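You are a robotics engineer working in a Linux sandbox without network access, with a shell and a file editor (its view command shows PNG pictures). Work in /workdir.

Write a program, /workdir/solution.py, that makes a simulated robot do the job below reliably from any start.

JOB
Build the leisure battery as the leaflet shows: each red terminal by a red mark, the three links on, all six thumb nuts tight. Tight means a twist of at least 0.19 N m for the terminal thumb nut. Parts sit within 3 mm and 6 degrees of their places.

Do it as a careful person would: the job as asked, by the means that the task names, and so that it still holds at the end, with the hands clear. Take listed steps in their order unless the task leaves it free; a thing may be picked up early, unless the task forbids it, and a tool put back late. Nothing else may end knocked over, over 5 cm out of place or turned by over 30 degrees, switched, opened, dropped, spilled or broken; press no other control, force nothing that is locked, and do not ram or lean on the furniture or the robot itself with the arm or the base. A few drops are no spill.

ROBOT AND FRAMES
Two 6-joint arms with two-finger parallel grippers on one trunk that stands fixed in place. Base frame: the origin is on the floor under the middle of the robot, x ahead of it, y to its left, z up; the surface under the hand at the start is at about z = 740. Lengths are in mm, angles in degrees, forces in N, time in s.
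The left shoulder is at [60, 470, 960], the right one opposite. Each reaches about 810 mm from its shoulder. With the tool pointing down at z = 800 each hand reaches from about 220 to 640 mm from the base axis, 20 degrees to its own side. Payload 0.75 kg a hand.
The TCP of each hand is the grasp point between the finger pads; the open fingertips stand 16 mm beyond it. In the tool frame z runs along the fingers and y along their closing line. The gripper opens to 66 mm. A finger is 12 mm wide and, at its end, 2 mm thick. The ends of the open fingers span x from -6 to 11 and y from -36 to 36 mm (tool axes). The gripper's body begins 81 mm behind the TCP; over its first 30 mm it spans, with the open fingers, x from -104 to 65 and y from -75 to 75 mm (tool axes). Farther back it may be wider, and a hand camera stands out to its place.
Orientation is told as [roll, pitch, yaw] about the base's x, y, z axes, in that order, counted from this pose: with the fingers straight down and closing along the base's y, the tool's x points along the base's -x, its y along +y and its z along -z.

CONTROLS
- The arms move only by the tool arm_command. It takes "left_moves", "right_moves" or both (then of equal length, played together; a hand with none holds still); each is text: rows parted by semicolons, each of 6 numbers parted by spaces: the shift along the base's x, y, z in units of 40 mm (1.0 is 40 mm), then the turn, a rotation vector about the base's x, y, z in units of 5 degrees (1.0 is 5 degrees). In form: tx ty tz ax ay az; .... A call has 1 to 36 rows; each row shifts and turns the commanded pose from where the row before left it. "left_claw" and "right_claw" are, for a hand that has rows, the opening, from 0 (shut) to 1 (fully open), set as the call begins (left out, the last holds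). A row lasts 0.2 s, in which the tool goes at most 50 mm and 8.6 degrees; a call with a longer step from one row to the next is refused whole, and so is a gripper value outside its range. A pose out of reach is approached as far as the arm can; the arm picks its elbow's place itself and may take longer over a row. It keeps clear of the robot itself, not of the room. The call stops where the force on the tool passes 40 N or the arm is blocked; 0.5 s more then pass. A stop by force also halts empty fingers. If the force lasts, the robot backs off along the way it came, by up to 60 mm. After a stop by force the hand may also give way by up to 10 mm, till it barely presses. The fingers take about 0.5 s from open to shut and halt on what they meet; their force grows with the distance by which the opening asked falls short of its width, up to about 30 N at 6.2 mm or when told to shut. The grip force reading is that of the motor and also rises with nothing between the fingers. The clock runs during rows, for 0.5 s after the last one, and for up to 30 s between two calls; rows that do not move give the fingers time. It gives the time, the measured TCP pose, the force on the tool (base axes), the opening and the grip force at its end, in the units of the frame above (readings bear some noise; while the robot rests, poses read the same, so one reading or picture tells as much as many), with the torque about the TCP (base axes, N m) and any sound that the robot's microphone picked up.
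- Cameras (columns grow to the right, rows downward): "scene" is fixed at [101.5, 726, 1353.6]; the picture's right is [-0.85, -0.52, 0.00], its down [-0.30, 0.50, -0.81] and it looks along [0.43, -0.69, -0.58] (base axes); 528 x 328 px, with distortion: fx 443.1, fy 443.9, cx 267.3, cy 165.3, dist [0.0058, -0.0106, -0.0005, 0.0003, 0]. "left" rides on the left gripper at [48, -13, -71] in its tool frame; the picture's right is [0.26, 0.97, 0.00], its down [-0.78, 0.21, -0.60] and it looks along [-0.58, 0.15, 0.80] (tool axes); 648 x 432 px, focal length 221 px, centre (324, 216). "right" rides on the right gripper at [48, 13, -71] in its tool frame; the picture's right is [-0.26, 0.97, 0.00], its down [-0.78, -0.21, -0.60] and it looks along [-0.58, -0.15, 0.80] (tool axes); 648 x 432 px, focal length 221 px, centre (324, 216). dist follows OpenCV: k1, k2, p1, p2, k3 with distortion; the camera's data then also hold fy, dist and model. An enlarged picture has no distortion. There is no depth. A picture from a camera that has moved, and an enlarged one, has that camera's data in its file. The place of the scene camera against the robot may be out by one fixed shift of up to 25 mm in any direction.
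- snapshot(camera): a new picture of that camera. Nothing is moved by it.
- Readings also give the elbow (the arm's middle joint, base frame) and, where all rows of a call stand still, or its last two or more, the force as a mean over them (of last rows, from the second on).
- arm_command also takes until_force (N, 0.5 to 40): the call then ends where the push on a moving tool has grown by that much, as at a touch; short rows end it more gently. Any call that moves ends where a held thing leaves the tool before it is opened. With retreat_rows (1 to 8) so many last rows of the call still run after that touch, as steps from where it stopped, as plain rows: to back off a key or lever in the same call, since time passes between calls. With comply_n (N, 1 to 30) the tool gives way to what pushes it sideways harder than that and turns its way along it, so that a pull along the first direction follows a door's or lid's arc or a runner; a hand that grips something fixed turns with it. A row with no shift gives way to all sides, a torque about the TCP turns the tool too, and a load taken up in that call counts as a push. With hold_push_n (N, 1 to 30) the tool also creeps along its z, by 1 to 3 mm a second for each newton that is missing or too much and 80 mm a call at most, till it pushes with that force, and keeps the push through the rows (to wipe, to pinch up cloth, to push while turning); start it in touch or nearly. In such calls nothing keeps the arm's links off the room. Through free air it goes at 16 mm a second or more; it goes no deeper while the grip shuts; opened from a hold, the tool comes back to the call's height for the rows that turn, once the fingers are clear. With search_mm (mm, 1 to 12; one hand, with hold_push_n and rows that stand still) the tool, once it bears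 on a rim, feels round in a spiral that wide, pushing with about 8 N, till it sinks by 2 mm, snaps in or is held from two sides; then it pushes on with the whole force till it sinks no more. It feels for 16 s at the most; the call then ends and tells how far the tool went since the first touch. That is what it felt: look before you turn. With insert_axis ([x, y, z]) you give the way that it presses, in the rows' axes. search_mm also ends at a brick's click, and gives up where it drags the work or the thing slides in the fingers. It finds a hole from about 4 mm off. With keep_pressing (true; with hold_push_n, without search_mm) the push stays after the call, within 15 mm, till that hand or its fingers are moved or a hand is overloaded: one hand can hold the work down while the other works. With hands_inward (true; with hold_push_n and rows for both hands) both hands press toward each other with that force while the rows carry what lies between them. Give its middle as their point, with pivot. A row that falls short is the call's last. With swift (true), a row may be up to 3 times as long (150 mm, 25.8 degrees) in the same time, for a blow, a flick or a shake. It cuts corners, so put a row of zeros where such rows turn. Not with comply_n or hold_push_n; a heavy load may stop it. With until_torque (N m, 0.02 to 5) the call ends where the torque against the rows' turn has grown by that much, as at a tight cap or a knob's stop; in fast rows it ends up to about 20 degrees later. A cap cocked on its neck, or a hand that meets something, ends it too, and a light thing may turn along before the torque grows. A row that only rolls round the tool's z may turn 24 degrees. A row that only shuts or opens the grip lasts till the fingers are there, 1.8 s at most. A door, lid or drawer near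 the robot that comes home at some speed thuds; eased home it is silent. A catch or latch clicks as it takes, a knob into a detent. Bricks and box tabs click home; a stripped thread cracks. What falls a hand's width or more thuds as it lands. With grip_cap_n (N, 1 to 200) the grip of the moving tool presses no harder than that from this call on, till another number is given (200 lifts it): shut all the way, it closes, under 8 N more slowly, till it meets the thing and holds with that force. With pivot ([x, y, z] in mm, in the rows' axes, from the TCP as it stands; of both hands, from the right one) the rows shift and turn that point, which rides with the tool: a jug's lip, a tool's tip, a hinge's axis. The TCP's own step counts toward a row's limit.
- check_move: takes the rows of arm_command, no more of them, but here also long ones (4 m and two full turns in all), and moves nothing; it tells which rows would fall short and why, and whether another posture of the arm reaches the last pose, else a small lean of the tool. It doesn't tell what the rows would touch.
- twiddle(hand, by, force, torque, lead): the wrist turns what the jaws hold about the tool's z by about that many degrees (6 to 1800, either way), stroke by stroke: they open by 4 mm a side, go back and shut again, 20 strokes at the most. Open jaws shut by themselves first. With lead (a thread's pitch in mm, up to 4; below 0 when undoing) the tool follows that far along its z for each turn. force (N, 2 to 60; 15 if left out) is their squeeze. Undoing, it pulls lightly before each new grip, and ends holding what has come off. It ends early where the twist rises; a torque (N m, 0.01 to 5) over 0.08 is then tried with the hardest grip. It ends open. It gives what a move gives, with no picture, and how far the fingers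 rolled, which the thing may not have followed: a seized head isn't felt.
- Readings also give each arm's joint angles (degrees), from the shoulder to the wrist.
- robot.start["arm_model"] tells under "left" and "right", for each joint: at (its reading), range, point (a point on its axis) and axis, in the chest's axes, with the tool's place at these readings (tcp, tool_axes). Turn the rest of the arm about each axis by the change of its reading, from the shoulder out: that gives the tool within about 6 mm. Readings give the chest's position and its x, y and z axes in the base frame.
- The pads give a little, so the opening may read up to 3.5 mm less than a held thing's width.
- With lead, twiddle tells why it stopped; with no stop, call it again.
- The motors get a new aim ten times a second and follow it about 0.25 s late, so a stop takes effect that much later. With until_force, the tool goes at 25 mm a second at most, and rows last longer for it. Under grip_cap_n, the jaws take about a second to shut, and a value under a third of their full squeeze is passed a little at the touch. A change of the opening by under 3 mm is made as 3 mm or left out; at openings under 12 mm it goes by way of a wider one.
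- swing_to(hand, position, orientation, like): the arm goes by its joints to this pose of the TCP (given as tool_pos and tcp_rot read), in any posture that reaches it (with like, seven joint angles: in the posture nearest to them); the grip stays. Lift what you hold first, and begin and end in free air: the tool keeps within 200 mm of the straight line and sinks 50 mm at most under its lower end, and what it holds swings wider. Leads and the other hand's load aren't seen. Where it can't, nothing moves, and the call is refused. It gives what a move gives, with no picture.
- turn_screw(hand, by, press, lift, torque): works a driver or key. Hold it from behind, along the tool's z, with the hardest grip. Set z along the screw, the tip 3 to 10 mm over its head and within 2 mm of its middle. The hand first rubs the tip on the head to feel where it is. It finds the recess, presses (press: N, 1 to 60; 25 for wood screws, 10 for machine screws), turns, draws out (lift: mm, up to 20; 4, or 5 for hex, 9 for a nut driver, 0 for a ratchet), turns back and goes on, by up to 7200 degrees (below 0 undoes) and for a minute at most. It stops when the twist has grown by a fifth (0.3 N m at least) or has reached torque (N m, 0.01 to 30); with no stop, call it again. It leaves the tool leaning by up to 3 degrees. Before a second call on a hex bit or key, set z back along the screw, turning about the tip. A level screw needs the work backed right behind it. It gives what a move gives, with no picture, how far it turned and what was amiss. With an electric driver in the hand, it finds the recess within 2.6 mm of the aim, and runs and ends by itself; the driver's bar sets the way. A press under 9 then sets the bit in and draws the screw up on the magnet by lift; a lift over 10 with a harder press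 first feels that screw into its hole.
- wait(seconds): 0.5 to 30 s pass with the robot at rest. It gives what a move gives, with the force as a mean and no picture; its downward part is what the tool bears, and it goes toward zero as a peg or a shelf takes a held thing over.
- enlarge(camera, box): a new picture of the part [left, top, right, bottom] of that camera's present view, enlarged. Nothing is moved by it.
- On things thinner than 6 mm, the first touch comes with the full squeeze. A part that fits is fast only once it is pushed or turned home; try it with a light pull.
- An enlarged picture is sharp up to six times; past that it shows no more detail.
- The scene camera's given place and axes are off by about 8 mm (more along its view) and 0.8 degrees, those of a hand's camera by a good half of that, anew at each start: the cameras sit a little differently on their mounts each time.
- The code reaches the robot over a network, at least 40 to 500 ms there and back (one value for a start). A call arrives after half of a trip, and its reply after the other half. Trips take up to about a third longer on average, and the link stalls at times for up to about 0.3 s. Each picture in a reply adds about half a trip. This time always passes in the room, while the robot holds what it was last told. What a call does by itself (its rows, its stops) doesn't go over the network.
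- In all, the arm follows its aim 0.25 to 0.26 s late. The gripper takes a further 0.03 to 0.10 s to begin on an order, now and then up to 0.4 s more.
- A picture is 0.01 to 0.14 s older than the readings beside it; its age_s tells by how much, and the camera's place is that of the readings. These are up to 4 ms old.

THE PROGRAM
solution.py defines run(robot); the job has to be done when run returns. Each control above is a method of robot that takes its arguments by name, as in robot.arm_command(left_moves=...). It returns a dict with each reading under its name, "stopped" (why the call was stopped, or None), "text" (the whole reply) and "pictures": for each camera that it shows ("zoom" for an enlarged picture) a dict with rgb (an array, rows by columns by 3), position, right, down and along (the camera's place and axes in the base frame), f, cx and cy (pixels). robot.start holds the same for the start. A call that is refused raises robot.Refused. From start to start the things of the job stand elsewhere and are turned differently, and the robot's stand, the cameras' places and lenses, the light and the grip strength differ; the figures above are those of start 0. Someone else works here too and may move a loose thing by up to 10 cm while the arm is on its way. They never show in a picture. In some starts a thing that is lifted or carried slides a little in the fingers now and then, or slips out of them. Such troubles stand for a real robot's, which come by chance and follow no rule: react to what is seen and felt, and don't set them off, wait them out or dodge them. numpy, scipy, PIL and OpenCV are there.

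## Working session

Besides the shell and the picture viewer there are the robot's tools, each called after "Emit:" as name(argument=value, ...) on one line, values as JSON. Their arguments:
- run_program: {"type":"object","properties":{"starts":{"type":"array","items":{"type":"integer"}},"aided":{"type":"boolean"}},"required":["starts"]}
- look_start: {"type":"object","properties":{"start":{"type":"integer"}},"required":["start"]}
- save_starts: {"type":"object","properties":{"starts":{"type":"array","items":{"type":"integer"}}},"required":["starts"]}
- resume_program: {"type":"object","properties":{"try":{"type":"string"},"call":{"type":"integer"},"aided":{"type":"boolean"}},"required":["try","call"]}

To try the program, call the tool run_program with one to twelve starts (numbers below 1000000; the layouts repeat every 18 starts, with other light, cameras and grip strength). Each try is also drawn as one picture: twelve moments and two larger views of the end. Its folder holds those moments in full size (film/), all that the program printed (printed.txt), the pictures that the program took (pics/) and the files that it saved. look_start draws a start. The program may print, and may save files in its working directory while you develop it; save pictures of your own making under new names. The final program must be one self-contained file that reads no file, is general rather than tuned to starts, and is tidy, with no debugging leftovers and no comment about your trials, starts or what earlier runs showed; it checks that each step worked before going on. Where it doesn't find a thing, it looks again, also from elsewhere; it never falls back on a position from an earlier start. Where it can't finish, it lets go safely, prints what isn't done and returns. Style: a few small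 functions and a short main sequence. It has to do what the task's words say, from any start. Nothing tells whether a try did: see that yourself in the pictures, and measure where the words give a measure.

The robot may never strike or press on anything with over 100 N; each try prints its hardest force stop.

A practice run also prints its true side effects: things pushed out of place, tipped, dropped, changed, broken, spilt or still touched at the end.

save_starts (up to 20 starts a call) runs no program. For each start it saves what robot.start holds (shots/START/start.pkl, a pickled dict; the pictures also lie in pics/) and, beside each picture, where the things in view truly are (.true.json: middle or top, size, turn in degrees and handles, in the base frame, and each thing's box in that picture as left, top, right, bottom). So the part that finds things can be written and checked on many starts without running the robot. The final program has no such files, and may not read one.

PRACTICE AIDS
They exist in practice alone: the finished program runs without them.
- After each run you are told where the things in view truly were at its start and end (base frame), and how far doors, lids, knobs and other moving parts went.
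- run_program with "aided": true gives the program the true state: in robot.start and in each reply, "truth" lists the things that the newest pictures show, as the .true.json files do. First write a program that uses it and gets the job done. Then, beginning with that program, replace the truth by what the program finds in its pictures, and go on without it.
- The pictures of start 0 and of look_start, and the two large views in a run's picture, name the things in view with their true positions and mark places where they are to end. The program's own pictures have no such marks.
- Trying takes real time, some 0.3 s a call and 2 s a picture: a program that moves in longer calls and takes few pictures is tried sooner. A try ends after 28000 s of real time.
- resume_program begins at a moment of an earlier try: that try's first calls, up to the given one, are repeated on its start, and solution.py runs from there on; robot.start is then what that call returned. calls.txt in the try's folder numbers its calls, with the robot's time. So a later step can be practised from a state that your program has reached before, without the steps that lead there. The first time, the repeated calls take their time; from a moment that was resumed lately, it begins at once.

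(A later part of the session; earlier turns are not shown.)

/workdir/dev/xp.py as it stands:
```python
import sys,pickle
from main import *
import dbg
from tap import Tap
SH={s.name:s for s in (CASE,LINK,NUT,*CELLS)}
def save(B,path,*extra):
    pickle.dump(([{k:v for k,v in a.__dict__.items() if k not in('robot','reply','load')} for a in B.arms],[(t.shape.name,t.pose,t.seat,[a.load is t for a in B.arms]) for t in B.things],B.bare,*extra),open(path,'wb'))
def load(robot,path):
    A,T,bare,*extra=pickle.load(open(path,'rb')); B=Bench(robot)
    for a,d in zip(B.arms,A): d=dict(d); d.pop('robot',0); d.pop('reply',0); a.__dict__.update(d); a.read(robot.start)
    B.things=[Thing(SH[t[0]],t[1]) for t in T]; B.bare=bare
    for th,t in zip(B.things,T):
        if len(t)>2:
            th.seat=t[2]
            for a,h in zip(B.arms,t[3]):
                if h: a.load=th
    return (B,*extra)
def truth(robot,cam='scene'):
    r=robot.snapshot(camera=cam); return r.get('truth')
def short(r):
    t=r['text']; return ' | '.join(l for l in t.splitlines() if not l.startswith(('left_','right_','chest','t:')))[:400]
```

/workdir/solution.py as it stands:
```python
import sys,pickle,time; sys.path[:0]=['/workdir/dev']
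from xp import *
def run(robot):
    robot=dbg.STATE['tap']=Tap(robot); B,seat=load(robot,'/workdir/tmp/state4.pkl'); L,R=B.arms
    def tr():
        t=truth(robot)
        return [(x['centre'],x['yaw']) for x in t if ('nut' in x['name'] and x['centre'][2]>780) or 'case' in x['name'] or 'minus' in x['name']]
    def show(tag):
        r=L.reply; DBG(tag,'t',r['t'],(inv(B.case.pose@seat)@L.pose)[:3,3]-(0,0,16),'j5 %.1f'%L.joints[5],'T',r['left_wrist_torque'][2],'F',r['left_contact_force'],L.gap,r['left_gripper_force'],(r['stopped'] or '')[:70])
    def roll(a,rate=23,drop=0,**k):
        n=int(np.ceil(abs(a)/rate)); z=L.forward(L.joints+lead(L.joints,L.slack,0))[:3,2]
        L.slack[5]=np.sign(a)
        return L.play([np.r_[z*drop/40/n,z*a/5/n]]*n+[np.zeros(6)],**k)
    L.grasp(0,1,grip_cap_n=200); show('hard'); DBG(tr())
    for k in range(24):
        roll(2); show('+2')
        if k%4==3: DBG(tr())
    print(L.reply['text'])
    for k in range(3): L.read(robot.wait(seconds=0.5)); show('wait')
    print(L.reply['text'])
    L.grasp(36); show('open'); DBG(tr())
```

Emit:
resume_program(try="025_start5", call=532, aided=true)

```text
start 5: the program ran to its end; ended at 867 s after 37 calls; force stops 0; side effects: none; picture: runs/026_start5/film.png
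truly, at the start (base frame, mm): cell case middle [500.0, 233.0, 764.0], turned -78.0 degrees; minus end cell middle [430.0, 565.0, 791.0], turned -95.0 degrees; link cell middle [342.0, 462.0, 789.0], turned -118.0 degrees; link cell middle [341.0, 284.0, 789.0], turned -36.0 degrees; plus end cell middle [603.0, 540.0, 791.0], turned -11.0 degrees; copper cell link middle [349.0, 178.0, 746.0], turned -52.0 degrees; copper cell link middle [479.0, 47.0, 746.0], turned -95.0 degrees; copper cell link middle [545.0, 8.0, 746.0], turned -105.0 degrees; terminal thumb nut middle [267.0, -125.0, 751.0], turned -123.0 degrees; terminal thumb nut middle [333.0, -85.0, 751.0], turned -7.0 degrees; terminal thumb nut middle [363.0, 5.0, 751.0], turned -109.0 degrees; terminal thumb nut middle [415.0, -13.0, 751.0], turned -55.0 degrees; terminal thumb nut middle [525.0, -141.0, 751.0], turned 28.0 degrees; terminal thumb nut middle [488.0, -23.0, 751.0], turned 12.0 degrees; large burner lid middle [380.0, -240.0, 747.0], turned -90.0 degrees; small burner crown middle [366.0, -327.0, 750.0], turned -130.0 degrees
truly, at the end (base frame, mm): cell case middle [497.0, 234.0, 764.0], turned -79.0 degrees; minus end cell middle [480.0, 319.0, 798.0], turned -80.0 degrees; link cell middle [489.0, 275.0, 796.0], turned 102.0 degrees; link cell middle [341.0, 285.0, 789.0], turned -37.0 degrees; plus end cell middle [603.0, 540.0, 791.0], turned -11.0 degrees; copper cell link middle [511.0, 302.0, 837.0], turned -79.0 degrees; copper cell link middle [479.0, 47.0, 746.0], turned -95.0 degrees; copper cell link middle [545.0, 8.0, 746.0], turned -105.0 degrees; terminal thumb nut middle [267.0, -125.0, 751.0], turned -123.0 degrees; terminal thumb nut middle [333.0, -85.0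, 751.0], turned -7.0 degrees; terminal thumb nut middle [507.0, 325.0, 845.0], turned -73.0 degrees; terminal thumb nut middle [415.0, -13.0, 751.0], turned -55.0 degrees; terminal thumb nut middle [525.0, -141.0, 751.0], turned 28.0 degrees; terminal thumb nut middle [488.0, -23.0, 751.0], turned 12.0 degrees; battery leaflet middle [726.0, 107.0, 873.0], turned -81.0 degrees; small burner crown middle [366.0, -327.0, 750.0], turned -130.0 degrees
t: 860.2
left_tool_pos: [506.5, 326.3, 863.7]
left_tcp_rot: [-0.3, 3.2, 101.9]
left_contact_force: [1.3, -0.8, 3.8]
left_wrist_torque: [0.11, -0.06, 0.2]
left_finger_gap: 24.1
left_gripper_force: 33.4
left_joint angles: [16.7, 28.1, 0.0, 88.3, 3.1, 61.8, 117.1]
left_elbow: [246.0, 414.1, 1195.9]
right_tool_pos: [293.5, -412.8, 1076.7]
right_tcp_rot: [2.9, -0.4, -2.5]
right_contact_force: [0.2, -0.4, 0.1]
right_wrist_torque: [-0.01, -0.02, -0.02]
right_finger_gap: 65.9
right_gripper_force: 0.0
right_joint angles: [11.5, -23.2, 0.0, 109.9, 2.7, 92.2, 14.1]
right_elbow: [-2.0, -483.0, 1259.0]
left joints allow a turn about the tool's z of: [290.0, -60.0]
chest position: [-0.0, 0.0, 960.0]
chest axes: [[1.0, 0.0, 0.0001], [0.0, 1.0, 0.0001], [-0.0001, -0.0001, 1.0]]
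stops so far: 2, the hardest at 42 N
t: 864.8
left_tool_pos: [506.6, 326.3, 863.7]
left_tcp_rot: [-0.3, 3.3, 101.5]
left_contact_force: [1.2, -0.5, 4.9]
left_mean force: [0.54, -0.71, 4.28]
left_wrist_torque: [0.08, -0.03, 0.12]
left_finger_gap: 24.1
left_gripper_force: 33.0
left_joint angles: [16.7, 28.1, 0.0, 88.3, 3.1, 61.8, 116.7]
left_elbow: [246.0, 414.2, 1196.8]
right_tool_pos: [293.5, -412.8, 1076.7]
right_tcp_rot: [2.9, -0.4, -2.5]
right_contact_force: [1.0, -0.8, 0.9]
right_mean force: [-0.04, -0.01, 0.2]
right_wrist_torque: [0.02, -0.02, -0.04]
right_finger_gap: 65.9
right_gripper_force: 0.0
right_joint angles: [11.5, -23.2, 0.0, 109.9, 2.7, 92.2, 14.1]
right_elbow: [-2.0, -483.0, 1259.0]
chest position: [-0.1, -0.1, 960.0]
chest axes: [[1.0, 0.0, 0.0001], [0.0, 1.0, 0.0001], [-0.0001, -0.0001, 1.0]]
stops so far: 2, the hardest at 42 N
```

```bash
cd /workdir; head -3 runs/025_start5/calls.txt; tail -1 runs/025_start5/calls.txt; grep -v reach runs/026_start5/dbg.txt | cut -c1-170
```

```text
1 1.9 s arm_command
2 4.3 s arm_command
3 5.8 s arm_command
564 863.9 s snapshot
1 hard t 826.60 [-2.8  1.  12.4] j5 -164.4 T -0.03 F [0.3, -0.3, 4.0] 23.80 31.40 
2 [([497.0, 234.0, 764.0], -79.0), ([480.0, 320.0, 798.0], -78.0), ([507.0, 326.0, 845.0], -42.0)]
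3 +2 t 828.40 [-2.8  1.  12.4] j5 -162.9 T 0.04 F [-3.3, -0.2, 4.4] 23.80 31.60 
4 +2 t 829.70 [-2.7  1.  12.4] j5 -160.8 T 0.00 F [-2.9, 1.1, 3.7] 23.80 31.80 
5 +2 t 831.00 [-2.7  1.1 12.3] j5 -158.9 T 0.03 F [-2.5, 1.0, 3.6] 23.80 32.20 
6 +2 t 832.20 [-2.6  1.2 12.3] j5 -156.9 T 0.04 F [-4.9, 0.9, 3.5] 23.80 32.00 
7 [([497.0, 234.0, 764.0], -79.0), ([480.0, 320.0, 798.0], -79.0), ([507.0, 326.0, 845.0], -50.0)]
8 +2 t 834.00 [-2.5  1.2 12.3] j5 -154.9 T 0.05 F [-3.1, 0.2, 4.1] 23.80 31.50 
9 +2 t 835.30 [-2.5  1.3 12.3] j5 -153.0 T 0.08 F [-3.3, -0.3, 3.7] 23.40 31.50 
10 +2 t 836.50 [-2.4  1.3 12.3] j5 -150.8 T 0.10 F [-4.1, 1.5, 3.6] 23.40 31.60 
11 +2 t 837.80 [-2.4  1.2 12.3] j5 -149.4 T 0.13 F [-2.2, 0.2, 3.7] 23.80 31.50 
12 [([497.0, 234.0, 764.0], -79.0), ([480.0, 320.0, 798.0], -79.0), ([507.0, 326.0, 845.0], -57.0)]
13 +2 t 839.70 [-2.3  1.2 12.3] j5 -147.4 T 0.18 F [-1.9, 0.1, 4.4] 23.80 32.20 
14 +2 t 840.90 [-2.2  1.2 12.5] j5 -145.5 T 0.21 F [-3.2, 0.2, 2.4] 23.80 32.30 
15 +2 t 842.20 [-1.9  1.  12.4] j5 -144.0 T 0.28 F [-1.8, -0.7, 7.1] 23.80 31.80 
16 +2 t 843.50 [-1.9  1.  12.5] j5 -141.9 T 0.28 F [-1.9, 0.3, 4.7] 23.80 32.40 
17 [([497.0, 234.0, 764.0], -79.0), ([480.0, 320.0, 798.0], -79.0), ([507.0, 325.0, 845.0], -64.0)]
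18 +2 t 845.20 [-1.7  1.  12.3] j5 -140.4 T 0.31 F [1.3, -1.5, 9.8] 23.80 31.90 
19 +2 t 846.50 [-2.   0.6 12.5] j5 -138.2 T 0.34 F [-2.8, -0.7, 1.3] 23.80 31.70 
20 +2 t 847.70 [-2.   0.6 12.4] j5 -136.5 T 0.43 F [-3.1, -0.5, 2.7] 23.80 31.80 
21 +2 t 849.00 [-1.7  0.5 12.3] j5 -135.0 T 0.39 F [1.5, -2.0, 6.7] 23.80 32.10 
22 [([497.0, 234.0, 764.0], -79.0), ([480.0, 319.0, 798.0], -79.0), ([507.0, 325.0, 845.0], -69.0)]
23 +2 t 850.90 [-1.7  0.6 12.2] j5 -133.1 T 0.43 F [-0.9, -1.1, 3.3] 23.80 32.20 
24 +2 t 852.10 [-1.6  0.5 12.3] j5 -130.7 T 0.34 F [1.6, -1.8, 6.6] 23.80 32.80 
25 +2 t 853.40 [-1.6  0.6 12.1] j5 -128.6 T 0.32 F [-1.1, -0.4, 3.4] 23.80 33.00 
26 +2 t 854.60 [-1.6  0.8 12.1] j5 -125.9 T 0.33 F [-1.0, -0.1, 2.0] 24.10 32.50 
27 [([497.0, 234.0, 764.0], -79.0), ([480.0, 319.0, 798.0], -80.0), ([507.0, 325.0, 845.0], -71.0)]
28 +2 t 856.50 [-1.6  0.9 12.1] j5 -124.2 T 0.28 F [1.8, -1.2, 3.3] 24.10 33.10 
29 +2 t 857.70 [-1.7  1.2 11.9] j5 -121.9 T 0.23 F [0.7, -1.2, 3.7] 24.10 32.90 
30 +2 t 859.00 [-1.6  1.3 11.9] j5 -119.8 T 0.24 F [1.5, -1.3, 4.2] 24.10 32.80 
31 +2 t 860.20 [-1.6  1.6 11.9] j5 -117.2 T 0.20 F [1.3, -0.8, 3.8] 24.10 33.40 
32 [([497.0, 234.0, 764.0], -79.0), ([480.0, 319.0, 798.0], -80.0), ([507.0, 325.0, 845.0], -72.0)]
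33 wait t 862.10 [-1.6  1.6 11.8] j5 -116.9 T 0.14 F [1.0, -1.7, 4.3] 24.10 33.00 
34 wait t 863.40 [-1.6  1.6 11.8] j5 -116.8 T 0.14 F [0.9, -0.2, 4.3] 24.10 32.90 
35 wait t 864.80 [-1.6  1.6 11.8] j5 -116.7 T 0.12 F [1.2, -0.5, 4.9] 24.10 33.00 
36 open t 866.50 [-1.7  2.4 11.5] j5 -116.1 T -0.03 F [0.7, 0.0, 1.8] 36.00 0.00 
37 [([497.0, 234.0, 764.0], -79.0), ([480.0, 319.0, 798.0], -80.0), ([507.0, 325.0, 845.0], -73.0)]
```

```bash
cd /workdir; for r in 005 006 007 008 009; do echo "== $r"; wc -l runs/${r}_*/solution.py; done; grep -l -i "drag\|slide" runs/*/solution.py; echo; sed -n 1,60p runs/019_start5/solution.py; head -c 2500 runs/019_start5/printed.txt
```

```text
== 005
18 runs/005_start0/solution.py
== 006
17 runs/006_start0/solution.py
== 007
30 runs/007_start0/solution.py
== 008
24 runs/008_start0/solution.py
== 009
21 runs/009_start0/solution.py

import sys,pickle; sys.path[:0]=['/workdir/dev']
from xp import *
def run(robot):
    robot=dbg.STATE['tap']=Tap(robot); L=Arm(robot,'left'); R0=L.pose[:3,:3]; lim=[1.0]
    def path(goal,step):
        first,last=L.joints,L.solve(goal,STRETCH); a,b=L.forward(first)[:3,3],L.forward(last)[:3,3]; out=[]; s=0; q0=first
        for s in np.linspace(0,1,300)[1:]:
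            q=L.solve(frame(a+(b-a)*s,L.forward(first+(last-first)*s)[:3,:3]),601)
            if s==1 or abs(q-q0)[2]>lim[0]*0.9 or abs(q-q0).max()>5 or np.linalg.norm((L.forward(q)-L.forward(q0))[:3,3])>step*0.9: out.append(q); q0=q
        return out
    L.path=path
    def go(r,z,l,step=30):
        lim[0]=l; st=L.move(frame((60+r,520,z),R0),step=step,rest=0); p=L.pose[:3,3]
        s='%s dz %.0f lag %s'%(st[15:50] if st else 'ok',p[2]-z,(L.aim-L.joints)[1:3].round(1))
        if st: lim[0]=1; L.move(frame((p[0]-40,520,p[2]+20),R0),step=5); L.reach(frame((500,520,900),R0),3,step=5)
        return s,st
    lim[0]=1; L.reach(shift(z=20)@L.pose,4,step=8); L.reach(frame((500,520,900),R0),3,step=6)
    for r,z in ((500,960),(520,960),(540,960),(540,910),(560,910),(575,880)):
        for l in (1.2,2.5,4.5):
            go(r-110,z,2); o,st=go(r,z,l)
            i,st=go(r-110,z,l) if not st else ('-',0)
            print(r,z,'span %.0f'%np.hypot(np.hypot(r,50),z+200-960),l,'out',o,'| in',i)
            if st: break
500 960 span 541 1.2 out ok dz 3 lag [-0.9 -2.6] | in ok dz -1 lag [-2.9 -1.1]
500 960 span 541 2.5 out ok dz 3 lag [-1.2 -2.1] | in ok dz -1 lag [-2.9 -1.1]
500 960 span 541 4.5 out ok dz 4 lag [-1.1 -2.1] | in ok dz -3 lag [-2.6 -1.7]
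520 960 span 559 1.2 out ok dz 3 lag [-1.3 -2. ] | in ok dz -2 lag [-3.  -0.9]
520 960 span 559 2.5 out ok dz 2 lag [-1.3 -1.9] | in ok dz -2 lag [-2.9 -1.2]
520 960 span 559 4.5 out ok dz 3 lag [-1.2 -2.2] | in ok dz -2 lag [-2.8 -1.5]
540 960 span 578 1.2 out ok dz 3 lag [-1.5 -1.6] | in ok dz -4 lag [-2.9 -1.5]
540 960 span 578 2.5 out ok dz 4 lag [-1.1 -2.2] | in ok dz -2 lag [-2.9 -1.1]
540 960 span 578 4.5 out ok dz 3 lag [-0.5 -3.4] | in 6 (left hand): the arm was blocked; dz -62 lag [-1.3 -3. ]
540 910 span 563 1.2 out ok dz 6 lag [-1.2 -3.1] | in ok dz -4 lag [-3.3 -1.9]
540 910 span 563 2.5 out ok dz 4 lag [-1.1 -3.4] | in ok dz -3 lag [-3.1 -2.2]
540 910 span 563 4.5 out ok dz 5 lag [-0.9 -3.7] | in ok dz -4 lag [-3.5 -1.7]
560 910 span 582 1.2 out ok dz 2 lag [-0.7 -4.3] | in 11 (left hand): the arm was blocked dz -53 lag [-1.5 -3.8]
575 880 span 590 1.2 out ok dz 2 lag [ 0.  -6.9] | in 12 (left hand): the force on the to dz -42 lag [-0.8 -6.5]
```

```bash
cd /workdir; sed -n 1,40p runs/012_start5/solution.py; echo ======; sed -n 1,50p runs/017_start5/solution.py; echo =====;  sed -n 1,50p runs/018_start5/solution.py; echo ====; sed -n 1,50p runs/020_start5/solution.py
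```

```text
import sys,pickle; sys.path[:0]=['/workdir/dev']
from main import *
import dbg
from tap import Tap
def run(robot):
    robot=dbg.STATE['tap']=Tap(robot); B=Bench(robot); B.survey(); L,R=B.arms
    for t in B.things: DBG(t.shape.name,t.pose[:2,3],yaw_of(t.pose))
    cv2.imwrite('heights.png',cv2.resize(B.heights()[::-1,::-1].clip(0,255).astype(np.uint8),None,fx=3,fy=3))
    cell=[t for t in B.things if t.shape is MINUS_CELL][0]; case=B.all_of(CASE)[0]
    seat=shift(BAY_X[0],0,FLOOR)
    grip=min((grip_pose(y,0,83,2) for y in(90,-90)),key=lambda g:max(abs(L.solve(cell.pose@g)[5]),abs(L.solve(case.pose@seat@g)[5])))
    travel(B,L,cell.pose@grip@shift(z=-45),claw=66); print(locate(B,L,cell))
    L.reach(cell.pose@grip@shift(z=-22),1.5,claw=34); print(locate(B,L,cell))
    L.reach(cell.pose@grip,1.0,step=10)
    L.grasp(0); DBG('gap',L.gap); rel=inv(L.pose)@cell.pose
    L.reach(shift(z=30)@L.pose,3,step=12,tries=2); cell.pose=L.pose@rel
    travel(B,L,case.pose@shift(BAY_X[0],0,RIM+15)@inv(rel),cell)
    for k in range(4):
        v=look(L,None if k==0 else np.vstack([apply(L.pose@rel,MINUS_CELL.edges[:,:3]),case.corners()[1::2]]))
        g=v.tool@rel; p=fit(v,cell.shape,g,standing(v,g,5,5)); s=Sighting(v,cell.shape,p); rel=inv(v.tool)@p
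        o=[(cell.shape,p)]; c=fit(v,CASE,case.pose,standing(v,case.pose),(10,7,4,2.5,1.5,0.8),o); sc=Sighting(v,CASE,c,o)
        e=inv(c@seat)@p
        DBG('hover',s.share,s.count,sc.share,sc.count,'err',e[:3,3],turn_of(e[:3,:3]),'rel',(grip@rel)[:3,3],turn_of((grip@rel)[:3,:3]),view=v,items=[(cell.shape,p),(CASE,c)])
        level(sc); case.pose=sc.footing
        L.reach(case.pose@shift(BAY_X[0],0,RIM+6)@inv(rel),0.7,rel[:3,3],step=10)
    for a in B.arms: a.robot=None; a.reply=None
    pickle.dump(([dict(a.__dict__) for a in B.arms],[(t.shape.name,t.pose) for t in B.things],B.bare,rel),open('/workdir/tmp/state.pkl','wb')); print(robot.n)
======
import sys,pickle; sys.path[:0]=['/workdir/dev']
from xp import *
from replay import recs
def run(robot):
    robot=dbg.STATE['tap']=Tap(robot)
    rows=np.array([[float(v) for v in x.split()] for x in recs(16)[68][1]['left_moves'].split(';')])[:6]
    def play(rows,**k):
        return robot.arm_command(left_moves=';'.join(' '.join('%.5f'%v for v in r) for r in rows),**k)
    print(rows*[40,40,40,5,5,5])
    robot.wait(seconds=1)
    for parts in (6,3,2,1):
        rr=np.repeat(rows/parts,parts,axis=0)
        r=play(rr)
        if r['stopped']: break
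        r=play(-np.repeat(rows/6,6,axis=0)[::-1])
        if r['stopped']: break
    robot.wait(seconds=1); robot.wait(seconds=1)
    play([[0,0,0.1,0,0,0]]*3); play([[0,0,0.1,0,0,0]]*3); play([[0,0,0.1,0,0,0]]*3);play([[0,0,0.1,0,0,0]]*3)
=====
import sys,pickle; sys.path[:0]=['/workdir/dev']
from xp import *
def run(robot):
    robot=dbg.STATE['tap']=Tap(robot); S={'r':robot.start}
    def go(d,v,rest=0):
        d=np.array(d,float); n=max(1,int(np.ceil(np.linalg.norm(d)/v)))
        rows=[np.r_[d/n/40,0,0,0]]*n+[np.zeros(6)]*rest
        for k in range(0,len(rows),36):
            S['r']=robot.arm_command(left_moves=';'.join(' '.join('%.5f'%v for v in r) for r in rows[k:k+36]))
            if S['r']['stopped']: return S['r']['stopped'][:52]
    def home(p):
        for _ in range(2):
            e=np.array(p)-S['r']['left_tool_pos']; go(e*(0,0,1),5); go(e*(1,1,0),4)
            r=S['r']['left_tcp_rot']; R=Rotation.from_euler('xyz',r,degrees=True).as_matrix(); w=turn_of(turn((0,0,-100))@R.T)/5/4
            S['r']=robot.arm_command(left_moves=';'.join(['0 0 0 %.4f %.4f %.4f'%tuple(w)]*4))
    for rad,z in ((550,950),(550,905),(520,950),(490,950),(460,950)):
        p=(60+rad,520,z); home(p)
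        for name,d in (('in',(-120,0,0)),('side',(0,-120,0))):
            out=[]
            for v in (5,10,20,35):
                a=go(d,v); b=None if a else go(-np.array(d),v)
                out.append((v,a and a[10:],b and b[10:]))
                if a or b: home(p)
            print(rad,z,name,[(v,a and a[4:7]+a[-14:],b and b[4:7]+b[-14:]) for v,a,b in out])
====
import sys,pickle; sys.path[:0]=['/workdir/dev']
from xp import *
def run(robot):
    robot=dbg.STATE['tap']=Tap(robot); B,rel=load(robot,'/workdir/tmp/state.pkl'); L,R=B.arms
    for a in B.arms: a.usual_bias=a.bias
    L.load=[t for t in B.things if t.shape is MINUS_CELL][0]; L.hold=rel; L.weight=1
    for bay,shape in enumerate((MINUS_CELL,LINK_CELL,LINK_CELL)):
        seat=shift(BAY_X[bay],0,FLOOR)@spin(z=90-90*STUD_SIDE[bay])
        def at(x,y,z,a=0,b=0): return B.case.pose@shift(BAY_X[bay]+x,y,RIM+z)@spin(a,b)@frame(rotation=seat[:3,:3])@inv(L.hold)
        if bay:
            cell=[t for t in B.things if t.shape is shape and t.seat is None][0]
            g=min((Grip(y,0,83,16,34,19,2) for y in(90,-90)),key=lambda g:max(abs(L.solve(cell.pose@g.pose)[5]),abs(L.solve(B.case.pose@seat@g.pose)[5])))
            pick(B,L,cell,g); travel(B,L,at(20,0,20))
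        compare(B,L,seat); L.reach(at(2,0,12,-2,3),2,L.hold[:3,3],step=10,tries=2)
        compare(B,L,seat); L.reach(at(-1.5,-2,6,-2,3),1.5,L.hold[:3,3],step=10,tries=2)
        L.move(at(-1.5,-2,-2,-2,3),at(2,2,-4,-2,3),at(1,1,-14),step=2.5); compare(B,L,seat)
        L.move(at(0,0,-44),step=5,weight=0.5); e=compare(B,L,seat)
        L.grasp(34); L.load.seat=seat; L.load=None; L.weight=0; B.note_case(B.case.pose); L.move(shift(z=35)@L.pose,step=12)
    link=min(B.all_of(LINK),key=lambda t:np.hypot(*(t.pose[:2,3]-L.shoulder[:2]))); seat=shift(-64,28,WASHER)
    gs=[(Grip(y,0,2.5,18,36,11),s) for y in(0,180) for s in(seat,seat@spin(z=180))]
    g,seat=min(gs,key=lambda gs:max(abs(L.solve(link.pose@gs[0].pose)[5]),abs(L.solve(B.case.pose@gs[1]@gs[0].pose)[5])))
    pick(B,L,link,g); travel(B,L,hold_at(B,L,seat,30))
    for h in (18,):
        compare(B,L,seat); L.reach(hold_at(B,L,seat,h),1.0,L.hold[:3,3],step=10,tries=3)
    compare(B,L,seat)
    save(B,'/workdir/tmp/state2.pkl',seat); print(robot.n)
```

```bash
cd /workdir; for r in 014 015 016; do echo "== $r"; cat runs/${r}_start5/solution.py | tail -n +3 | cut -c1-260; head -c 900 runs/${r}_start5/printed.txt; done; grep -h "RESULT" runs/01[456]_start5/dbg.txt | cut -c1-120 | head -50
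```

```text
== 014
def run(robot):
    robot=dbg.STATE['tap']=Tap(robot); B,rel=load(robot,'/workdir/tmp/state.pkl'); L,R=B.arms
    L.move(shift(z=25)@L.pose,step=8)
    rng=np.random.default_rng(1); base=L.aim.copy(); log=[]
    def go(aim,n,rest):
        rows=[]; told=L.forward(L.aim)
        for s in np.arange(1,n+1)/n:
            pose=L.forward(L.aim+(aim-L.aim)*s)
            rows.append(np.r_[(pose[:3,3]-told[:3,3])/40,turn_of(pose[:3,:3]@told[:3,:3].T)/5]); told=pose
        L.aim=aim; L.play(rows+[np.zeros(6)]*rest); log.append((n,rest,aim.copy(),L.joints.copy()))
    for n,rest in ((1,1),(3,1),(6,1),(3,5)):
        for k in range(45):
            go(L.aim+(base-L.aim)*0.4+rng.normal(size=6)*np.array([0.3,0.9,0.5,0.5,0.5,0.5]),n,rest)
    pickle.dump(log,open('/workdir/tmp/fine.pkl','wb'))
== 015
def run(robot):
    robot=dbg.STATE['tap']=Tap(robot); B,rel=load(robot,'/workdir/tmp/state.pkl'); L,R=B.arms
    cell=[t for t in B.things if t.shape is MINUS_CELL][0]; case=B.all_of(CASE)[0]
    seat=shift(BAY_X[0],0,FLOOR); rng=np.random.default_rng(2)
    def err(tag):
        e=inv(case.pose@seat)@L.pose@rel; r=L.reply
        DBG(tag,'err',e[:3,3],turn_of(e[:3,:3]),'F',np.array(r['left_contact_force']))
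    def see(tag):
        nonlocal rel
        v=look(L,np.vstack([apply(L.pose@rel,MINUS_CELL.edges[:,:3]),case.corners()[1::2]]))
        g=v.tool@rel; p=fit(v,cell.shape,g,standing(v,g,5,5)); s=Sighting(v,cell.shape,p); rel=inv(v.tool)@p
        o=[(cell.shape,p)]; c=fit(v,CASE,case.pose,standing(v,case.pose),(10,7,4,2.5,1.5,0.8),o); sc=Sighting(v,CASE,c,o)
        e=inv(c@seat)@p; was=case.pose
        level(sc); case.pose=sc.footing
        DBG(tag,s.share,sc.share,'err',e[:3,3],turn_of(e[:3,:3]),'rel',rel[:3,3],'case moved',(case.pose-was)[:2,3],view=v,items=[(cell.shape,p),(CASE,c)])
    def goal(x,y,z,a=0,b=0,c=0): return case.pose@shift(BAY_X[0]+x,y,RIM+z)@spin(a,b,c)@inv(rel)
    for k in range(20):
        see('top'); off=rng.normal(size=3)*(1,1,0.5) if k<10 else rng.normal(size=3)*(1.5,1.5,1)
        DBG('---- trial',k,off)
        if k<10:
            L.reach(goal(off[0],off[1],3,c=off[2]),1,rel[:3,3],step=10,tries=3); see('before')
            L.move(goal(off[0],off[1],-14,c=off[2]),step=4); see('after')
        else:
            a,b=-3,5     # the +x,+y corner is lowest
            L.reach(goal(off[0]-3,off[1]-3,8,a,b,off[2]),1.5,rel[:3,3],step=10,tries=2); err('before')
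            L.move(goal(off[0]-3,off[1]-3,-2,a,b,off[2]),step=4,rest=0); err('dip')
            L.move(goal(off[0]+3,off[1]+3,-4,a,b,off[2]),step=2,rest=0); err('push')
            L.move(goal(off[0]+1.5,off[1]+1.5,-16,0,0,off[2]),step=3); see('after')
        L.move(goal(0,0,14),step=8); L.reach(goal(0,0,8),2,rel[:3,3],step=10,tries=2)
== 016
def run(robot):
    robot=dbg.STATE['tap']=Tap(robot); B,rel=load(robot,'/workdir/tmp/state.pkl'); L,R=B.arms
    for a in B.arms: a.usual_bias=a.bias
    L.load=[t for t in B.things if t.shape is MINUS_CELL][0]; L.hold=rel
    for bay,shape in enumerate((MINUS_CELL,LINK_CELL,LINK_CELL,PLUS_CELL)):
        seat=shift(BAY_X[bay],0,FLOOR)@spin(z=90-90*STUD_SIDE[bay])
        if bay:
            cell=[t for t in B.things if t.shape is shape and t.seat is None][0]
            g=min((Grip(y,0,83,16,34,19,2) for y in(90,-90)),key=lambda g:max(abs(L.solve(cell.pose@g.pose)[5]),abs(L.solve(B.case.pose@seat@g.pose)[5])))
            pick(B,L,cell,g); travel(B,L,hold_at(B,L,seat,95))
        for h in ((55,44) if bay else (44,)):
            compare(B,L,seat); L.reach(hold_at(B,L,seat,h),1.2,L.hold[:3,3],step=10,tries=3)
        compare(B,L,seat)
        L.move(hold_at(B,L,seat,20),step=4,rest=0); L.move(hold_at(B,L,seat,-12),step=6); e=compare(B,L,seat)
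        L.grasp(34); L.load.seat=seat; L.load=None; B.note_case(B.case.pose); L.move(shift(z=35)@L.pose,step=12)
    link=min(B.all_of(LINK),key=lambda t:np.hypot(*(t.pose[:2,3]-L.shoulder[:2]))); seat=shift(-64,28,WASHER)
    gs=[(Grip(y,0,2.5,18,36,11),s) for y in(0,180) for s in(seat,seat@spin(z=180))]
    g,seat=min(gs,key=lambda gs:max(abs(L.solve(link.pose@gs[0].pose)[5]),abs(L.solve(B.case.pose@gs[1]@gs[0].pose)[5])))
    pick(B,L,link,g); travel(B,L,hold_at(B,L,seat,30))
    for h in (18,):
        compare(B,L,seat); L.reach(hold_at(B,L,seat,h),1.0,L.hold[:3,3],step=10,tries=3)
    compare(B,L,seat)
    save(B,'/workdir/tmp/state2.pkl',seat); print(robot.n)
97
```

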